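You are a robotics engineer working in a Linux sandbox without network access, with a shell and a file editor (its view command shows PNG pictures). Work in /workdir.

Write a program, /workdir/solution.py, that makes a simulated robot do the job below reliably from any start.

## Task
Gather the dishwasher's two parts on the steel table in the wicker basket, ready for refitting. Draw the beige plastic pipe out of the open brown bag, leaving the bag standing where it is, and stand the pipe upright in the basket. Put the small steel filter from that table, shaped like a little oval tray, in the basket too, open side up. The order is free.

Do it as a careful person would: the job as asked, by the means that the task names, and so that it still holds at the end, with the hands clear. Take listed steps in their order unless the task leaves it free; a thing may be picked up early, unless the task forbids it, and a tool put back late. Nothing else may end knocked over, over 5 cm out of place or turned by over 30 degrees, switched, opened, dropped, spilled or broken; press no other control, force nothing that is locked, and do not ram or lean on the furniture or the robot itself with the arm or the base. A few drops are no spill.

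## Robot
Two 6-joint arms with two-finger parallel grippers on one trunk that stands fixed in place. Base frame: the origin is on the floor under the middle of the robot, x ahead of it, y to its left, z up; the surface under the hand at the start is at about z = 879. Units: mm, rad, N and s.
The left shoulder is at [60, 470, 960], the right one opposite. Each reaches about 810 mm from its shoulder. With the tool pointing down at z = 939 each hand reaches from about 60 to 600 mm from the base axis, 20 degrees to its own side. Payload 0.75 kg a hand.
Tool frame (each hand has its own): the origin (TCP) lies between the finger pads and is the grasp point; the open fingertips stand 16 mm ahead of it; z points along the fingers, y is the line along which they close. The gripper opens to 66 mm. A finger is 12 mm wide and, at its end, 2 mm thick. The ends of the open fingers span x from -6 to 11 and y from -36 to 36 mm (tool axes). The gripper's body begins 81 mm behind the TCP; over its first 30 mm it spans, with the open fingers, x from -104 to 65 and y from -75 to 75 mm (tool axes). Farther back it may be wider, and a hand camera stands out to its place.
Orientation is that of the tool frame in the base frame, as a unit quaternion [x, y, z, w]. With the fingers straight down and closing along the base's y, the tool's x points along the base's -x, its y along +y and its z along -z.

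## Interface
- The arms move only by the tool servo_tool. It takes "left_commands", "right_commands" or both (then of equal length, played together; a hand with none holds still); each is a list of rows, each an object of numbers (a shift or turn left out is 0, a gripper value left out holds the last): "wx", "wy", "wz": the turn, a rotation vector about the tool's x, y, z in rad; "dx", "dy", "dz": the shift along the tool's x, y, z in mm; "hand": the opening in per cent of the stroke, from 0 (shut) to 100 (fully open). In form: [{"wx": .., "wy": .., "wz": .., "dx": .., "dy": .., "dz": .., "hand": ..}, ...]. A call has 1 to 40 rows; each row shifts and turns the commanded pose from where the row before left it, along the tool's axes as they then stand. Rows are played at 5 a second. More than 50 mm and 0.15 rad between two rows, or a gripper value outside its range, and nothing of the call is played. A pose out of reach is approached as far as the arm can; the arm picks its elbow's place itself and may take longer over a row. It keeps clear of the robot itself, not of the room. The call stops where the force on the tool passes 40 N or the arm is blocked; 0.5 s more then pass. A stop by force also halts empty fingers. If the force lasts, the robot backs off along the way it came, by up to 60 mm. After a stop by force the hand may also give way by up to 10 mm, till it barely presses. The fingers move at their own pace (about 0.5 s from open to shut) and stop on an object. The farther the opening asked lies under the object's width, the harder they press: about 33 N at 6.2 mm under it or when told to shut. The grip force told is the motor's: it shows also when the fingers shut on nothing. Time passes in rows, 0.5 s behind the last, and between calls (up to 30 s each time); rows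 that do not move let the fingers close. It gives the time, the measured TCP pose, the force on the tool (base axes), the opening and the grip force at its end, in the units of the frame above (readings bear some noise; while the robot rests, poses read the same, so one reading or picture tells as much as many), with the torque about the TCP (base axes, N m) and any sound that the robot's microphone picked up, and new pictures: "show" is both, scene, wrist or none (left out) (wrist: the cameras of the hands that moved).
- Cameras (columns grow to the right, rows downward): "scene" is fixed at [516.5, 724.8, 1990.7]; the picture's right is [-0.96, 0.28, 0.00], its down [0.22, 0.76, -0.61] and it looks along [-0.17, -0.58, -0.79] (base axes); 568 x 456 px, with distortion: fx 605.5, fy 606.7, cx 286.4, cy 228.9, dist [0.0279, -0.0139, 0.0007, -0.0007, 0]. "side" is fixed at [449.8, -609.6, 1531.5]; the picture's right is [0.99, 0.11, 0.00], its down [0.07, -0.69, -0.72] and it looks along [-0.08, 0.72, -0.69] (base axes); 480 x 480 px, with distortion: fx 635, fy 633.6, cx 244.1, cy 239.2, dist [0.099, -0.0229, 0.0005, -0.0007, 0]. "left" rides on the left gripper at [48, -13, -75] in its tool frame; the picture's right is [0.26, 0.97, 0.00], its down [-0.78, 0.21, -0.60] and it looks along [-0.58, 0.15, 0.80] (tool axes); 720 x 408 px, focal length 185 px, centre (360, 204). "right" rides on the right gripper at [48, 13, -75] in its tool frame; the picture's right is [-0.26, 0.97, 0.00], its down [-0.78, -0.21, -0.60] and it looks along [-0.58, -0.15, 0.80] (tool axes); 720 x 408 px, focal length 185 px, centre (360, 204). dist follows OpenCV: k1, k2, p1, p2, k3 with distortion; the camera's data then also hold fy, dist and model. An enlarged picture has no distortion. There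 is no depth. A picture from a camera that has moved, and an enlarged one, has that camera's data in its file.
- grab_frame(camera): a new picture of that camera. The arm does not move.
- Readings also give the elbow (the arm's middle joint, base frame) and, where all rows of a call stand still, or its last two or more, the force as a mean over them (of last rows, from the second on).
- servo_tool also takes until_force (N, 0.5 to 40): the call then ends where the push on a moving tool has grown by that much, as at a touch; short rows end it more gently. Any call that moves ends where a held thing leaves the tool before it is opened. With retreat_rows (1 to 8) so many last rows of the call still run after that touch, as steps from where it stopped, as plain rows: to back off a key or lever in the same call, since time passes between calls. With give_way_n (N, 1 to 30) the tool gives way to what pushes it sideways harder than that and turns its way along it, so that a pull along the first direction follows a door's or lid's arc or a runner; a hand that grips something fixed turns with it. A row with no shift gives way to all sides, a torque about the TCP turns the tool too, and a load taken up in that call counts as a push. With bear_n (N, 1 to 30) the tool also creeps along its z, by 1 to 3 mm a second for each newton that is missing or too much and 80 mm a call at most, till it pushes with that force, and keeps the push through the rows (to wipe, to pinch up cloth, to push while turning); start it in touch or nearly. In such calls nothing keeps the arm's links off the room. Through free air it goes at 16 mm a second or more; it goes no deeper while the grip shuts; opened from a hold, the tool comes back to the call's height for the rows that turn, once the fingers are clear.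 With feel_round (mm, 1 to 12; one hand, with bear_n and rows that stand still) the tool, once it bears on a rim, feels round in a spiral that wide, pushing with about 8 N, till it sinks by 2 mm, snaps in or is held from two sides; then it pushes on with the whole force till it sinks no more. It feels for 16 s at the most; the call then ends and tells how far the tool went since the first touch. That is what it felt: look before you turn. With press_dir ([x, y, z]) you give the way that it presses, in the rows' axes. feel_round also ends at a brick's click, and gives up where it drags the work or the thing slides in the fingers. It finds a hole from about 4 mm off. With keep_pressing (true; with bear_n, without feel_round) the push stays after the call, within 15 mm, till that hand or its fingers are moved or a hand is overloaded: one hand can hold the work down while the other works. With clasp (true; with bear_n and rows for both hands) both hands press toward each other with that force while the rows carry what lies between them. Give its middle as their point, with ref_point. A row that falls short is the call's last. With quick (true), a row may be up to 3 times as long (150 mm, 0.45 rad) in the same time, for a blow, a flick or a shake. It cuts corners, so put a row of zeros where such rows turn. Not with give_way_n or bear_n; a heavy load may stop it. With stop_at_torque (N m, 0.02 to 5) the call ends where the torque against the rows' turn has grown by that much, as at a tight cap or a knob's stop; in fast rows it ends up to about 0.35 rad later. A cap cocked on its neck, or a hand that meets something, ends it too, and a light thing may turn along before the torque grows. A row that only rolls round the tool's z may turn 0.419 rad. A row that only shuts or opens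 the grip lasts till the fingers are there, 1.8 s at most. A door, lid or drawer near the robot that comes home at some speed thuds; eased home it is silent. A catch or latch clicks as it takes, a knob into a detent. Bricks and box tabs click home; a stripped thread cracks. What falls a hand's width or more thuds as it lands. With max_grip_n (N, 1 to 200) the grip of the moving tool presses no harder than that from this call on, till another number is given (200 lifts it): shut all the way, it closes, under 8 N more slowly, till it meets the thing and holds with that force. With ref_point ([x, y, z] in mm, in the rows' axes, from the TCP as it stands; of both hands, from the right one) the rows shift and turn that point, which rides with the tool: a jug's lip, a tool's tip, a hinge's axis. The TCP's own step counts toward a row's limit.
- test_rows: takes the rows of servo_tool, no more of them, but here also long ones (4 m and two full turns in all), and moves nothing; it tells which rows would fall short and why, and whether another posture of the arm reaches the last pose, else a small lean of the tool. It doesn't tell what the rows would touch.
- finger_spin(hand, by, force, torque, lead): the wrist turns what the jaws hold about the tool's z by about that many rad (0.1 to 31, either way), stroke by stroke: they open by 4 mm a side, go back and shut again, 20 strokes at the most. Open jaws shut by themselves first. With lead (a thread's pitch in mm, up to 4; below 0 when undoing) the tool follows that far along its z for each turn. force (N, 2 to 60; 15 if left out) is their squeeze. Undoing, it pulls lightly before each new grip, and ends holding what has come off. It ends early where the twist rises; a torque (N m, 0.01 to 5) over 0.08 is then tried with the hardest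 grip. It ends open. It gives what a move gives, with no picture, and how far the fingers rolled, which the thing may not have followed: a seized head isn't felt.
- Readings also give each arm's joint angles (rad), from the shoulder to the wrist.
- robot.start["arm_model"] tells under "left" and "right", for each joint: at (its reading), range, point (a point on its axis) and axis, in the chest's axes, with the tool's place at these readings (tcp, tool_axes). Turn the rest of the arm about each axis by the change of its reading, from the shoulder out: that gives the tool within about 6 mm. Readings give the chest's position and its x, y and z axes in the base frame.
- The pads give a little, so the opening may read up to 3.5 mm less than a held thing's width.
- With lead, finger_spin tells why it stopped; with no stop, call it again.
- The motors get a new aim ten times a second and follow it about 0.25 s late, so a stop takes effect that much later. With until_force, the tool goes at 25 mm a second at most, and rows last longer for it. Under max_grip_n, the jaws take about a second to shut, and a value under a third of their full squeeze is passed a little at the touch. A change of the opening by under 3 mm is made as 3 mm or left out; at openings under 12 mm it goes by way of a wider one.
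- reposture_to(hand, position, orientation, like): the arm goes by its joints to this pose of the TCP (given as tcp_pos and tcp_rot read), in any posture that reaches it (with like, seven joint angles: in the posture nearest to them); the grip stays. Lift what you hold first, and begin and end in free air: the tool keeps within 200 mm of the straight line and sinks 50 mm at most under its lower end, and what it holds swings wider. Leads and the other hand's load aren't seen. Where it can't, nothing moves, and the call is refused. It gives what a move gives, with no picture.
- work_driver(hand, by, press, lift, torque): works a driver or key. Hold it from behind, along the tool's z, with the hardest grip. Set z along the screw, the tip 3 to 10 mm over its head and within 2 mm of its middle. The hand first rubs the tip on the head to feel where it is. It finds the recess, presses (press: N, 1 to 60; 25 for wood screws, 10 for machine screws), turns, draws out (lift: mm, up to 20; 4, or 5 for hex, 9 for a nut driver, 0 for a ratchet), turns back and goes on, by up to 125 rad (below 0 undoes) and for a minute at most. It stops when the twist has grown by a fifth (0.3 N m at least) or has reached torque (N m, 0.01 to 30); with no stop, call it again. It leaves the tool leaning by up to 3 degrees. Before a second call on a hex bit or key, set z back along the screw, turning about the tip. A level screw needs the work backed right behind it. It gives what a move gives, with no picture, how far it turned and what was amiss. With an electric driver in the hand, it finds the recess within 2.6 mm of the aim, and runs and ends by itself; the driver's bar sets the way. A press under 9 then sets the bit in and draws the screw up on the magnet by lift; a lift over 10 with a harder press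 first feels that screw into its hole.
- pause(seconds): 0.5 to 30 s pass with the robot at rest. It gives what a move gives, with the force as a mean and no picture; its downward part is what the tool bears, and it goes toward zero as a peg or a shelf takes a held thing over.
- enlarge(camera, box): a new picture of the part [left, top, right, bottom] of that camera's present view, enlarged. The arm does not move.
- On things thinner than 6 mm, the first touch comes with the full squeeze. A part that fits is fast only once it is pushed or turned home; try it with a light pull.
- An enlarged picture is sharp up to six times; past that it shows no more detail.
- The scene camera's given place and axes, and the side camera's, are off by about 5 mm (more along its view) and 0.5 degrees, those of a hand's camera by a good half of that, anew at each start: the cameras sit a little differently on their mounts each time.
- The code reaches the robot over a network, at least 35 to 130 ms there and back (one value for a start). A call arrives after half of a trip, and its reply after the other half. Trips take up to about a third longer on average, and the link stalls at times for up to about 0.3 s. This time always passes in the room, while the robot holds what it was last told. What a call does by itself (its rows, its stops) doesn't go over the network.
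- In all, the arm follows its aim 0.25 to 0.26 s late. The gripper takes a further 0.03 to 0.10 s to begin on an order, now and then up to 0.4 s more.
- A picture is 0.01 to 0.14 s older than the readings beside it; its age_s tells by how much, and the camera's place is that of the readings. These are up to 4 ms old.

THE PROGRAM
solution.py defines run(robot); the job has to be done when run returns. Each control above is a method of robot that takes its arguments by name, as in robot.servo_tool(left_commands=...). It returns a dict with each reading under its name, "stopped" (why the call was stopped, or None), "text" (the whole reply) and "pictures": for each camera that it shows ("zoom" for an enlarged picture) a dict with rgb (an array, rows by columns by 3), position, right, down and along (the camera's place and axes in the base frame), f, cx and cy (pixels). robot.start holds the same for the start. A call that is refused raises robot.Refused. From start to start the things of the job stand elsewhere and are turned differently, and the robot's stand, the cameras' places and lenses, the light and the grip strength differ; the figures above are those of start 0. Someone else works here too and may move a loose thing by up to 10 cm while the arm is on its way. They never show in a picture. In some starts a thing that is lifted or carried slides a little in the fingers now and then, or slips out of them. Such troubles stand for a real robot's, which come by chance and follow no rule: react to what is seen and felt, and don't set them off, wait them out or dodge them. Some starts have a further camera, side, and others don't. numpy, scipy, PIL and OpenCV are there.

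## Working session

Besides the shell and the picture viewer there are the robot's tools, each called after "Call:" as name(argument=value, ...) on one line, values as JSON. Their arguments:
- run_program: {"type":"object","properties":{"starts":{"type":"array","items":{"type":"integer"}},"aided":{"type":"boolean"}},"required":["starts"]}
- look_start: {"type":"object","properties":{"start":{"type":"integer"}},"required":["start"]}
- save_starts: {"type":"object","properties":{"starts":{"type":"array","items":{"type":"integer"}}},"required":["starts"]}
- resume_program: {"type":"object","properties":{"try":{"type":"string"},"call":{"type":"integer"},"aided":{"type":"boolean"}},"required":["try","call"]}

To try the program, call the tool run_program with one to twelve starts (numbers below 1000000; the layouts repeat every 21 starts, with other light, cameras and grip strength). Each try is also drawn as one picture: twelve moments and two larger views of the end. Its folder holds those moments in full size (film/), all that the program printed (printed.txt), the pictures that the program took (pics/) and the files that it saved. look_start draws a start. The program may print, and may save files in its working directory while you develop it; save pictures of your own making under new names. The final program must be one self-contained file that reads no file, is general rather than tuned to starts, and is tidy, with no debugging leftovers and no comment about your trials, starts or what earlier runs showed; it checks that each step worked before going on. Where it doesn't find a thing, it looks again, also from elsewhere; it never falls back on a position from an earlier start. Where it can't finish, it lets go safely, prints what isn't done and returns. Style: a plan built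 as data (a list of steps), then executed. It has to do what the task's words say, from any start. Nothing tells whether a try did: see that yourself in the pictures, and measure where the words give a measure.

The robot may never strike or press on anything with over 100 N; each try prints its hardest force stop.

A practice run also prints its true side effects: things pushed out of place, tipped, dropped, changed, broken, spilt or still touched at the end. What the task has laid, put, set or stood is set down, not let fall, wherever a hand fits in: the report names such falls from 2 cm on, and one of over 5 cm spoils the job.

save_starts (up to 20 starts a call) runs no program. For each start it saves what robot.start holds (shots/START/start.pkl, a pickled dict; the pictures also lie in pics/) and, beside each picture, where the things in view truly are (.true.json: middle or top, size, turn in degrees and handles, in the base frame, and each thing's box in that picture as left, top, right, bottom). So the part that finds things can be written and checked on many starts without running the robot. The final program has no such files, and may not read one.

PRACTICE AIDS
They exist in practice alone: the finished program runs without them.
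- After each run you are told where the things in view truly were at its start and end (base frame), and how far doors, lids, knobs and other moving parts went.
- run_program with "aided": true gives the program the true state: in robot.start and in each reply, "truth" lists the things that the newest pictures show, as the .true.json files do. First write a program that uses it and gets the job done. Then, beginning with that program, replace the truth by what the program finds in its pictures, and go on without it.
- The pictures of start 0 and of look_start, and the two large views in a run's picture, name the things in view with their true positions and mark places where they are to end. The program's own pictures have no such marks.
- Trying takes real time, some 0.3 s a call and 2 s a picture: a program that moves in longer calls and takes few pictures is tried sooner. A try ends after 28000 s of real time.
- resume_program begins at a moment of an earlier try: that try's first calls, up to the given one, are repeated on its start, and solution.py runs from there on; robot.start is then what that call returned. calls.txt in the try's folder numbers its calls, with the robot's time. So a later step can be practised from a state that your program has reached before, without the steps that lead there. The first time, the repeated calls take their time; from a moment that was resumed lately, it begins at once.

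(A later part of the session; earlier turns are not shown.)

```bash
cd /workdir && ls && cat src/a_head.py src/b_kin.py src/c_room.py
```

```text
chk.py
dev_log.py
e1.py
e2.py
e3.py
e4.py
e5.py
e6.py
lib0.py
mont.py
pics
runs
shots
show.py
solution.py
src
start0
summ.py
t.py
t2.py
t_plan.py
view
vis0.py
"""Gather the dishwasher's filter and overflow pipe in the wicker basket.

The left hand pinches the filter by a wall and sets it down in the basket. The
right hand then takes the pipe by its cap, draws it straight out of the bag and
stands it beside the filter. Units: mm, rad, N; places are in the base frame.
"""
from dataclasses import dataclass, field, replace

import cv2
import numpy as np
from scipy.spatial.transform import Rotation

UP = np.array([0.0, 0.0, 1.0])
TABLE = 879.0


class Setback(Exception):
    """A step did not work as planned."""


# ---------------------------------------------------------------- helpers

def soft_min(*margins):
    """Smooth minimum of margins given in mm."""
    return -5.0 * np.logaddexp.reduce(-np.array(np.broadcast_arrays(*margins)) / 5.0)


def maximise(score, centre, spread, tries=120, rounds=10):
    """Cross-entropy search for the row of parameters with the highest score."""
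    rng = np.random.default_rng(0)
    best, top = np.array(centre, float), -np.inf
    mean, cov = best, np.diag(np.square(spread))
    for _ in range(rounds):
        rows = np.vstack([best, rng.multivariate_normal(mean, cov, tries, method="svd")])
        values = score(rows)
        order = np.argsort(-values)[:tries // 6]
        best, top = rows[order[0]], values[order[0]]
        step = rows[order] - mean
        cov = 0.25 * cov + 0.75 * step.T @ step / len(step)
        mean = rows[order].mean(0)
    return best, top


def turn(axes, *angles):
    """Rotation matrices for successive turns about the named moving axes."""
    angles = np.stack(np.broadcast_arrays(*angles), -1)
    matrices = Rotation.from_euler(axes, angles.reshape(-1, len(axes))).as_matrix()
    return matrices.reshape(angles.shape[:-1] + (3, 3))


def vector(x, y, z):
    return np.stack(np.broadcast_arrays(x, y, z), -1).astype(float)


@dataclass
class Pose:
    """A place and an orientation, or a batch of them."""
    pos: np.ndarray
    rot: np.ndarray

    def __matmul__(self, other):
        return Pose(self.pos + (self.rot @ other.pos[..., None])[..., 0], self.rot @ other.rot)

    def inverse(self):
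        back = np.swapaxes(self.rot, -1, -2)
        return Pose(-(back @ self.pos[..., None])[..., 0], back)

    def carry(self, points):
        """Points given in this frame, in the frame that the pose is given in."""
        return points @ np.swapaxes(self.rot, -1, -2) + self.pos[..., None, :]

    def moved(self, shift):
        return Pose(self.pos + shift, self.rot)

    @property
    def yaw(self):
        return np.arctan2(self.rot[..., 1, 0], self.rot[..., 0, 0])

    @property
    def tilt(self):
        return np.arccos(np.clip(self.rot[..., 2, 2], -1, 1))


def upright(x, y, z, yaw=0.0):
    return Pose(vector(x, y, z), turn("Z", yaw))


# ---------------------------------------------------------------- kinematics

SIDE = {"left": -1.0, "right": 1.0}
SHOULDER = {hand: np.array([60.0, -470.0 * side, 960.0]) for hand, side in SIDE.items()}
UPPER_ARM = np.array([60.0, 0.0, 300.0])
FOREARM, HAND_LENGTH, FULL_REACH = 300.0, 200.0, 604.0
JOINT_LOW = np.array([-3.05, -1.81, 0.04, -3.05, -1.83, -3.05])
JOINT_HIGH = np.array([3.05, 1.22, 3.10, 3.05, 2.19, 3.05])
LEVEL_TOOL = turn("Y", np.pi / 2)


def aim(heading, pitch, roll=0.0):
    """Tool orientation: pitch 0 is level, pi/2 is down; roll pi puts the camera on top."""
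    return turn("ZYX", heading, pitch, roll) @ LEVEL_TOOL


def bearing(hand, pos):
    """Direction from the shoulder to a place."""
    out = pos - SHOULDER[hand]
    return np.arctan2(out[..., 1], out[..., 0])


def forward(hand, q):
    """Tool pose and elbow for the six joint angles."""
    side = SIDE[hand]
    waist, shoulder, elbow, twist, bend, roll = np.moveaxis(q, -1, 0)
    joint = SHOULDER[hand] + turn("ZY", side * waist, shoulder) @ UPPER_ARM
    forearm = turn("ZY", side * waist, shoulder + elbow - np.pi / 2)
    rot = forearm @ turn("XYX", side * twist, bend, side * roll) @ LEVEL_TOOL
    return Pose(joint + FOREARM * forearm[..., 0] + HAND_LENGTH * rot[..., 2], rot), joint


def inverse(hand, tool):
    """Joint angles (elbow up, wrist bent forward) and the reach left to spare."""
    side, upper = SIDE[hand], np.linalg.norm(UPPER_ARM)
    wrist = tool.pos - HAND_LENGTH * tool.rot[..., 2]
    waist = bearing(hand, wrist)
    out = wrist - SHOULDER[hand]
    reach, rise = np.linalg.norm(out, axis=-1), np.arctan2(out[..., 2], np.hypot(out[..., 0], out[..., 1]))
    span = np.clip(reach, 60.0, FULL_REACH + 1)
    above = np.arccos((upper**2 + span**2 - FOREARM**2) / (2 * upper * span))
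    below = np.arccos((FOREARM**2 + span**2 - upper**2) / (2 * FOREARM * span))
    shoulder = np.arctan2(UPPER_ARM[2], UPPER_ARM[0]) - rise - above
    m = np.swapaxes(turn("ZY", waist, below - rise), -1, -2) @ tool.rot @ LEVEL_TOOL.T
    q = [side * waist, shoulder, below - rise - shoulder + np.pi / 2,
         side * np.arctan2(m[..., 1, 0], -m[..., 2, 0]), np.arccos(np.clip(m[..., 0, 0], -1, 1)),
         side * np.arctan2(m[..., 0, 1], m[..., 0, 2])]
    return np.stack(q, -1), FULL_REACH - reach


def ease(hand, tool):
    """Margin, scaled like a clearance, from full stretch, joint limits and a straight wrist."""
    q, spare = inverse(hand, tool)
    to_limit = np.minimum(q - JOINT_LOW, JOINT_HIGH - q).min(-1)
    return soft_min(12 + 2.5 * spare, 100 * to_limit, 90 * (q[..., 4] - 0.12))


# ---------------------------------------------------------------- the things and the room

@dataclass(frozen=True)
class Shape:
    """An upright prism with rounded corners, with its origin in the middle of its top."""
    name: str
    length: float
    width: float
    corner: float
    height: float
    wall: float = 0.0

    def outline(self, count, inset=0.0, depth=0.0):
        """Points round the shape and the directions of the outline at them."""
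        radius = self.corner - inset
        angle = (np.arange(96) + 0.5) * np.pi / 48
        ring = np.c_[np.cos(angle), np.sin(angle)]
        ring = ring * radius + np.sign(ring) * [self.length / 2 - self.corner, self.width / 2 - self.corner]
        ring = np.vstack([ring, ring[:1]])
        run = np.r_[0, np.cumsum(np.linalg.norm(np.diff(ring, axis=0), axis=1))]
        stations = (np.arange(count) + 0.5) * run[-1] / count
        here, ahead = (vector(np.interp(stations + lead, run, ring[:, 0]),
                              np.interp(stations + lead, run, ring[:, 1]), -depth) for lead in (0, 0.1))
        return here, (ahead - here) / 0.1

    def across(self, local):
        """Signed distance from the outline, seen from above."""
        x = np.abs(local[..., 0]) - (self.length / 2 - self.corner)
        y = np.abs(local[..., 1]) - (self.width / 2 - self.corner)
        return np.hypot(np.maximum(x, 0), np.maximum(y, 0)) + np.minimum(np.maximum(x, y), 0) - self.corner

    def distance(self, pose, points):
        local = (points - pose.pos) @ pose.rot
        across = self.across(local)
        if self.wall:
            across = np.maximum(across, -self.wall - across)
        up = np.maximum(local[..., 2], -self.height - local[..., 2])
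        return np.hypot(np.maximum(across, 0), np.maximum(up, 0)) + np.minimum(np.maximum(across, up), 0)


BASKET = Shape("basket", 238.0, 168.0, 31.0, 65.0, wall=11.0)
FILTER = Shape("filter", 92.0, 67.0, 24.0, 32.0)
PAN = Shape("pan", 325.0, 176.0, 20.0, 100.0)
BAG = Shape("bag", 91.0, 64.0, 10.0, 138.0)
PIPE = Shape("pipe", 40.0, 40.0, 20.0, 172.0)
HOOD = Shape("hood", 800.0, 800.0, 1.0, 600.0)
RACK = Shape("rack", 600.0, 600.0, 1.0, 90.0)
BASKET_FLOOR, BAG_FLOOR, HOOD_EDGE = 4.0, 3.0, 1295.0


def dishwasher(bag):
    """Keep-out zones for the raised hood and its rack, which lie to the right of the bag."""
    side = min(-195.0, bag.pos[1] - 45)
    return [(HOOD, upright(280 + HOOD.length / 2, side - HOOD.width / 2, HOOD_EDGE + HOOD.height)),
            (RACK, upright(320 + RACK.length / 2, side - 70 - RACK.width / 2, TABLE + RACK.height))]


def box_edges(xs, ys, zs, step=11.0):
    """Points along the edges of a box."""
    lines = [np.linspace(*ends, int((ends[1] - ends[0]) / step) + 2) for ends in (xs, ys, zs)]
    grid = np.stack(np.meshgrid(*lines), -1).reshape(-1, 3)
    return grid[sum(np.isin(grid[:, i], ends) for i, ends in enumerate((xs, ys, zs))) >= 2]


def hand_parts(hand, opening):
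    """The gripper in its tool frame, as convex sets of points: two fingers, then the body."""
    z = np.linspace(16, -80, 11)
    half, inner, outer = (np.interp(-z, [-16, 15, 42, 58, 80], size) for size in
                          ([6, 16, 26, 27, 21], [0, 2, 4, 6, 6], [2, 13, 25, 27, 28]))
    fingers = [np.vstack([vector(edge * half, side * (opening / 2 + face), z)
                          for edge in (-1, 1) for face in (inner, outer)]) for side in (-1, 1)]
    lens = 13 * SIDE[hand]
    return fingers + [box_edges((-20, 20), (-76, 76), (-100, -72)),
                      box_edges((-114, -62), (-22, 22), (-140, -98)),
                      box_edges((39, 61), (lens - 11, lens + 11), (-87, -65)),
                      box_edges((-34, 30), (-30, 30), (-230, -100), step=25.0)]


def clearance(hand, tool, opening, obstacles, load=np.zeros((0, 3))):
    """Least distance from the gripper, its load and the forearm to the obstacles."""
    points = tool.carry(np.vstack(hand_parts(hand, opening) + [load]))
    elbow, wrist = forward(hand, inverse(hand, tool)[0])[1], tool.pos - HAND_LENGTH * tool.rot[..., 2]
    forearm = elbow[..., None, :] + np.linspace(0, 1, 6)[:, None] * (wrist - elbow)[..., None, :]
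    return np.min([np.minimum(shape.distance(pose, points).min(-1), shape.distance(pose, forearm).min(-1) - 35)
                   for shape, pose in obstacles], axis=0)
```

```bash
cd /workdir && cat src/d_plan.py src/e_arm.py dev_log.py e5.py
```

```text
# ---------------------------------------------------------------- choosing grips and places

PINCH_DEPTH, PINCH_OPENING, RELEASE_OPENING = 5.0, 33.0, 20.0
CAP_DEPTH, FULL_OPENING = 11.0, 66.0
DRAW_OUT, STAND_OFF = BAG.height + 17.0, 65.0


def in_basket(basket, shape, x, y, yaw=0.0):
    """Pose of a thing that stands on the basket's floor at x, y from its middle."""
    return Pose(basket.pos + vector(x, y, BASKET_FLOOR + shape.height - BASKET.height) @ basket.rot.T, turn("Z", yaw))


def wall_gap(basket, points):
    return -BASKET.wall - BASKET.across((points - basket.pos) @ basket.rot)


def filter_grip(quarter, side, pitch, bank=0.0):
    """Tool pose in the filter's frame: heading along a wall, with that wall between the fingers."""
    across = (FILTER.length if quarter % 2 else FILTER.width) / 2 - 1.5
    heading = quarter * np.pi / 2
    return Pose(turn("Z", heading) @ [0.0, side * across, -PINCH_DEPTH], turn("ZX", heading, bank) @ aim(0.0, pitch))


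def filter_placement(basket, grip, x, y, swing, lean):
    """Pose of the held filter on the basket's floor, leaning a little if that helps the reach."""
    spot = in_basket(basket, FILTER, x, y)
    heading = bearing("left", spot.pos) + swing
    closing = np.arctan2(-grip.rot[..., 0, 1], grip.rot[..., 1, 1])
    rot = turn("ZYZ", heading, -lean, -closing)
    return Pose(spot.pos + UP * (np.abs(np.sin(lean)) * 38)[..., None], rot)


def placement_margin(basket, grip, obstacles, x, y, swing, lean):
    """How safely the filter goes down there, and how much room it leaves for the pipe."""
    pose = filter_placement(basket, grip, x, y, swing, lean)
    tool = pose @ grip
    spots = in_basket(basket, PIPE, *np.mgrid[-80:81:16, -45:46:15].reshape(2, -1)).pos
    good = np.minimum(wall_gap(basket, spots) - PIPE.corner, 2 * (785 - np.linalg.norm(spots - SHOULDER["right"], axis=1)))
    room = np.minimum(good, FILTER.across(pose.inverse().carry(spots * [1, 1, 0] + UP * TABLE)) - PIPE.corner).max(-1)
    return soft_min(ease("left", tool), clearance("left", tool, RELEASE_OPENING, obstacles), room,
                    wall_gap(basket, pose.carry(FILTER.outline(16)[0])).min(-1)) - 5 * (lean / 0.25)**2


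def plan_filter_grip(seen, basket, obstacles):
    """The wall and pitch that suit both taking the filter and putting it in the basket."""
    obstacles, options = obstacles + [(BASKET, basket)], []
    for quarter in range(4):
        swing = (seen.yaw + quarter * np.pi / 2 - bearing("left", seen.pos) + np.pi) % (2 * np.pi) - np.pi
        for side in (-1, 1) if abs(swing) < 2.0 else ():
            def score(rows):
                pitch, bank = rows[:, :2].T
                tool = seen @ filter_grip(quarter, side, pitch, bank)
                take = soft_min(ease("left", tool), clearance("left", tool, PINCH_OPENING, obstacles) - 3, 100 * (pitch - 0.55))
                put = placement_margin(basket, filter_grip(quarter, side, pitch), obstacles, *rows[:, 2:].T)
                return soft_min(take, put, 24) - 3 * (pitch - 1.35)**2 - 4 * (bank / 0.15)**2 - 3 * (quarter % 2) - swing**2
            row, value = maximise(score, [1.1, 0, 0, 0, 0, 0], [0.25, 0.08, 30, 15, 0.4, 0.1], rounds=12)
            options.append((value, (quarter, side, *row[:2])))
    return max(options)


def plan_filter_place(grip, basket, obstacles):
    """Pose in which to set the held filter down."""
    obstacles = obstacles + [(BASKET, basket)]
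    row, value = maximise(lambda rows: placement_margin(basket, grip, obstacles, *rows.T),
                          [0, 0, 0, 0], [35, 18, 0.5, 0.1])
    return value, filter_placement(basket, grip, *row), row


def pipe_tool(cap, swing, pitch):
    """Tool pose that holds an upright pipe by its cap from the side, with the camera on top."""
    return Pose(cap - UP * CAP_DEPTH, aim(bearing("right", cap) + swing, pitch, np.pi))


def backed_off(tool):
    return tool.moved(-STAND_OFF * tool.rot[..., 2] + 15 * UP)


def pipe_margin(tool, rise, obstacles, tight=0.0):
    """How safely the hand gets to this pose from the side and rises from it."""
    poses = (tool, backed_off(tool), tool.moved(rise * UP))
    return soft_min(*(ease("right", pose) for pose in poses), -100 * inverse("right", tool)[0][..., 3],
                    *(clearance("right", pose, FULL_OPENING, obstacles) + allowance
                      for pose, allowance in zip(poses, (tight, 0, 0))))


def standing_margin(basket, tray, obstacles, x, y, swing, pitch):
    cap = in_basket(basket, PIPE, x, y).pos
    free = np.minimum(wall_gap(basket, cap), FILTER.across((cap - tray.pos) @ tray.rot) - 3) - PIPE.corner
    return soft_min(free, pipe_margin(pipe_tool(cap, swing, pitch), BASKET.height + 25, obstacles))


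def plan_pipe(cap, basket, tray, obstacles):
    """Swing and pitch at the bag, and the pipe's spot and the swing at the basket."""
    obstacles = obstacles + [(BASKET, basket)]

    def score(rows):
        swing, pitch = rows[:, :2].T
        take = pipe_margin(pipe_tool(cap, swing, pitch), DRAW_OUT, obstacles, tight=10.0)
        return (soft_min(take, standing_margin(basket, tray, obstacles, *rows[:, 2:].T, pitch), 30)
                - 4 * (pitch - 0.5)**2 - 2 * swing**2 - 2 * rows[:, 4]**2)
    return max((maximise(score, [-0.3, 0.3, x, 0, -0.3], [0.2, 0.15, 15, 25, 0.2], tries=72) for x in (-70, 70)),
               key=lambda option: option[1])


# ---------------------------------------------------------------- moving an arm

class Arm:
    """Moves one arm along joint paths and makes up for its sag and friction."""

    def __init__(self, robot, hand, readings):
        self.robot, self.hand, self.readings = robot, hand, readings
        self.goal = self.command = self.joints
        self.learned = np.zeros((2, 6))

    @property
    def joints(self):
        return np.delete(self.readings[self.hand + "_joint angles"], 2)

    @property
    def tool(self):
        return forward(self.hand, self.joints)[0]

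    @property
    def opening(self):
        return self.readings[self.hand + "_width"]

    def lead(self, q, direction=0):
        """How far each joint's command must lead for the joint to arrive at q, moving that way."""
        tool = forward(self.hand, q)[0]
        lever = np.hypot(*(tool.pos - HAND_LENGTH / 2 * tool.rot[:, 2] - SHOULDER[self.hand])[:2])
        down, up = self.learned + 1e-3 * np.array([[-3, -10 - 0.072 * lever, -18, -4, -8, -5], [3, -5, 5, 4, 4, 5]])
        return (up + down) / 2 + direction * (up - down) / 2

    def play(self, commands, opening=None, **options):
        """Send joint commands as rows of the tool; False if the arm did not follow them."""
        rows = []
        for command in commands:
            step = forward(self.hand, self.command)[0].inverse() @ forward(self.hand, command)[0]
            count = int(max(np.linalg.norm(step.pos) / 40, Rotation.from_matrix(step.rot).magnitude() / 0.13)) + 1
            poses = forward(self.hand, np.linspace(self.command, command, count + 1))[0]
            steps = Pose(poses.pos[:-1], poses.rot[:-1]).inverse() @ Pose(poses.pos[1:], poses.rot[1:])
            for values in np.c_[steps.pos, Rotation.from_matrix(steps.rot).as_rotvec()].tolist():
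                rows.append(dict(zip(("dx", "dy", "dz", "wx", "wy", "wz"), values)))
            self.command = command
        if opening is not None:
            rows[0]["hand"] = 100.0 * opening / FULL_OPENING
        for first in range(0, len(rows), 40):
            reply = self.robot.servo_tool(**{self.hand + "_commands": rows[first:first + 40]}, **options)
            self.readings.update(reply)
            if reply["stopped"] or "short" in reply["text"]:
                self.goal, self.command = self.joints, self.joints + self.lead(self.joints)
                return False
        return True

    def trace(self, path):
        """Follow a list of joint angles and come to rest at the last."""
        commands, last = [], self.joints
        for q in path:
            direction = np.sign(q - last) * (np.abs(q - last) > 0.0015)
            last = np.where(direction != 0, q, last)
            if not commands:
                commands.append(self.joints + self.lead(q, direction))
            commands.append(q + self.lead(q, direction))
        self.goal = q
        if not self.play(commands + [commands[-1]] * 2 + [q + self.lead(q)]):
            return False
        miss = 0.7 * np.clip(q - self.joints, -0.015, 0.015)
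        self.learned = 0.8 * self.learned + [miss * (direction < 0), miss * (direction > 0)]
        return True

    def line(self, target, step):
        """Joint angles along the straight line to a pose of the tool."""
        start = forward(self.hand, self.goal)[0]
        spin = Rotation.from_matrix(start.rot.T @ target.rot).as_rotvec()
        count = int(max(np.linalg.norm(target.pos - start.pos) / step, np.linalg.norm(spin) / 0.1)) + 1
        share = np.linspace(0, 1, count + 1)[1:, None]
        path, spare = inverse(self.hand, Pose(start.pos + share * (target.pos - start.pos),
                                              start.rot @ Rotation.from_rotvec(share * spin).as_matrix()))
        if spare[-1] < -6:
            raise Setback(f"a place is out of the {self.hand} arm's reach")
        return path

    def move(self, target, step=25.0, within=8.0):
        """Take the tool to a pose. Friction alone can set off a force stop, so go on while there is headway."""
        nearest, fruitless, arrivals = np.inf, 0, 0
        while fruitless < 4:
            followed = self.trace(self.line(target, step))
            off = self.tool.inverse() @ target
            miss = max(np.linalg.norm(off.pos), 50 * Rotation.from_matrix(off.rot).magnitude())
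            arrivals += followed
            if miss < within or (miss < 12 and (arrivals >= 3 or fruitless >= 2)):
                return
            fruitless = 0 if miss < nearest - 2 else fruitless + 1
            nearest, step = min(nearest, miss), min(step, 8.0)
        raise Setback(f"the {self.hand} arm is held up")

    def swing(self, q):
        """Go by the joints to a posture in free air."""
        command = q + self.lead(q)
        tool = forward(self.hand, command)[0]
        try:
            self.readings.update(self.robot.reposture_to(
                hand=self.hand, position=tool.pos.tolist(), like=np.insert(command, 2, 0.0).tolist(),
                orientation=Rotation.from_matrix(tool.rot).as_quat().tolist()))
            self.goal, self.command = q, command
        except self.robot.Refused:
            count = int(np.abs(q - self.goal).max() / 0.07) + 1
            self.trace(np.linspace(self.goal, q, count + 1)[1:])
        if np.abs(self.joints - q).max() > 0.15:
            raise Setback(f"the {self.hand} arm is held up")

    def grip(self, opening, force=None):
        self.play([self.command] * 4, opening, **({"max_grip_n": force} if force else {}))


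import pickle
np.set_printoptions(precision=2,suppress=True,linewidth=200)
class Logger:
    def __init__(s,robot):
        s._r=robot; s.start=robot.start; s.Refused=robot.Refused; s.log=[('start',None,robot.start)]; s.truth={}; s.t=0; s.note(robot.start)
    def note(s,r):
        t=r.get('truth') or []
        if isinstance(t,dict): t=t.get('things',t)
        s.truth.update({x['name']:x for x in t}); s.t=r.get('time',s.t)
    def __getattr__(s,name):
        def call(**kw):
            try: r=getattr(s._r,name)(**kw)
            except s.Refused as e:
                print('   REFUSED',name,e); raise
            s.log.append((name,kw,r)); s.note(r)
            if r.get('stopped') or 'short' in r['text']: print('   STOP',len(s.log)-1,name,r.get('stopped'),r['text'][:400].replace('\n',' | '))
            return r
        return call
    def save(s): pickle.dump(s.log,open('log.pkl','wb'))
NAMES=dict(pipe='dishwasher overflow pipe',basket='bread basket',filter='dishwasher filter',bag='bag of sugar',pan='long steel pan')
def folded(hand,heading,radius=330.,z=1090.,pitch=0.7):
    pos=SHOULDER[hand]*[1,1,0]+[radius*np.cos(heading),radius*np.sin(heading),z]
    return inverse(hand,Pose(pos,aim(heading,pitch)))[0]
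def run(robot):
    r=Logger(robot); rd=dict(robot.start); L,R=Arm(r,'left',rd),Arm(r,'right',rd)
    def T(n):
        t=r.truth[NAMES[n]]; return upright(*t['centre'][:2],t['foot_top_z'][1],np.radians(t['yaw']))
    def say(a,tag,*names):
        print('%-8s'%tag,len(r.log)-1,'t%.1f'%r.t,a.tool.pos.round(),'err',(a.tool.pos-forward(a.hand,a.goal)[0].pos).round(1),'dq',(1000*(a.joints-a.goal)).round(),'F',rd[a.hand+'_wrist_force'],'w',a.opening,[(n,r.truth[NAMES[n]]['centre'],r.truth[NAMES[n]]['yaw'],r.truth[NAMES[n]]['tilt'],r.truth[NAMES[n]]['foot_top_z']) for n in names])
    def pic(*cs):
        for c in cs: r.grab_frame(camera=c)
    def zoom(c,P,rad):
        cam=robot.start['pictures'][c]; d=P-cam['position']; z=d@cam['along']; u=np.array([d@cam['right'],d@cam['down']])/z*cam['f']+[cam['cx'],cam['cy']]; k=rad*cam['f']/z
        H,W=cam['rgb'].shape[:2]
        try: r.enlarge(camera=c,box=[int(x) for x in (max(0,u[0]-k),max(0,u[1]-k),min(W,u[0]+k),min(H,u[1]+k))])
        except robot.Refused: pass
    try:
        for a,hd in ((L,0.8),(R,-0.3)):
            h0=bearing(a.hand,a.tool.pos); r0=np.hypot(*(a.tool.pos-SHOULDER[a.hand])[:2])
            if a is R: a.swing(folded(a.hand,h0,r0,1070.,0.9)); say(a,'lower')
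            a.swing(folded(a.hand,h0)); say(a,'fold'); a.swing(folded(a.hand,hd)); say(a,'park')
        pic('scene','side')
        for n in ('filter','pipe','basket'): zoom('scene',T(n).pos-20*UP,{'filter':90,'pipe':110,'basket':170}[n])
        L.swing(folded('left',-0.6,330,1130,1.1)); pic('left'); say(L,'look')
        r.truth.setdefault(NAMES['pan'],dict(centre=[550,468],foot_top_z=[879,979],yaw=0)); bag=T('pipe').moved(-37*UP); obs=[(PAN,T('pan')),(BAG,bag),(PIPE,T('pipe'))]
        v,info=plan_filter_grip(T('filter'),T('basket'),obs); print(v,np.array(info)); grip=filter_grip(*info[:3])
        def high(tool,rise):
            t=tool.moved(rise*UP)
            while inverse('left',t)[1]<3:
                b=bearing('left',t.pos); t=Pose(t.pos,turn('ZYZ',b,-0.03,-b)@t.rot)
            return t
        tool=T('filter')@filter_grip(*info)
        L.swing(inverse('left',high(tool,140))[0]); pic('left'); say(L,'above','filter')
        L.grip(PINCH_OPENING)
        L.move(high(T('filter')@filter_grip(*info),60),within=3); pic('left'); say(L,'hover','filter')
        v,info=plan_filter_grip(T('filter'),T('basket'),obs); print(v,np.array(info)); grip=filter_grip(*info[:3]); tool=T('filter')@filter_grip(*info)
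        L.move(high(tool,70)); L.move(high(tool,35),within=3); pic('left'); say(L,'near','filter')
        L.move(tool,step=10,within=3); say(L,'down','filter','basket')
        L.grip(0,20); say(L,'shut','filter')
        L.move(high(tool,105),step=15); pic('left'); say(L,'up','filter')
        v,pose,row=plan_filter_place(grip,T('basket'),obs); print(v,row); put=pose@grip
        L.move(high(put,95),within=4); pic('left','scene'); say(L,'over','filter','basket')
        L.move(high(put,45),step=12,within=3); pic('left'); say(L,'low','filter','basket')
        L.move(put.moved(2*UP),step=8,within=3); say(L,'down','filter','basket')
        L.grip(RELEASE_OPENING); say(L,'open','filter','basket')
        L.move(high(put,70),step=12); pic('left'); say(L,'up','filter','basket')
        L.move(high(put,130)); L.swing(folded('left',-0.6,330,1130,1.1)); pic('left'); L.swing(folded('left',0.8)); pic('scene','side')
        row,v=plan_pipe(T('pipe').pos,T('basket'),T('filter'),[(BAG,bag)]+dishwasher(bag)); print(v,row)
        tool=pipe_tool(T('pipe').pos,*row[:2]); back=backed_off(tool)
        far=back.moved(-40*tool.rot[:,2]+45*UP); q=inverse('right',far)[0]
        q0=folded('right',0.); q0[0]=min(q[0],0.2); R.swing(q0); say(R,'turn')
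        q1=q0.copy(); q1[3:]=q[3:]; R.swing(q1); say(R,'flip')
        R.swing(q); pic('right'); say(R,'far','pipe')
        R.move(back,within=3); pic('right'); say(R,'back','pipe')
        R.move(tool,step=10,within=3); pic('right'); say(R,'at','pipe','bag')
        R.grip(0,15); pic('right'); say(R,'shut','pipe','bag')
        R.move(tool.moved(DRAW_OUT*UP),step=10,within=3); pic('right','scene'); zoom('scene',T('pipe').pos-86*UP,110); say(R,'out','pipe','bag')
        put=pipe_tool(in_basket(T('basket'),PIPE,*row[2:4]).pos,row[4],row[1])
        up=put.moved(DRAW_OUT*UP)
        while inverse('right',up)[1]<0: up=up.moved(-5*UP)
        print('up',up.pos)
        R.move(up,step=20); pic('right'); say(R,'carried','pipe','bag')
        R.move(put.moved(75*UP),step=15,within=3); pic('right','scene'); say(R,'over','pipe','basket')
        R.move(put.moved(15*UP),step=10,within=3); pic('right'); say(R,'low','pipe','basket')
        R.move(put,step=4,within=3); say(R,'down','pipe','basket')
        R.grip(44); pic('right'); say(R,'ajar','pipe')
        R.grip(66); R.move(backed_off(put),step=12); pic('right','scene','side'); say(R,'away','pipe','basket','filter','bag')
    except Setback as e: print('SETBACK',e)
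    finally: r.save()
```

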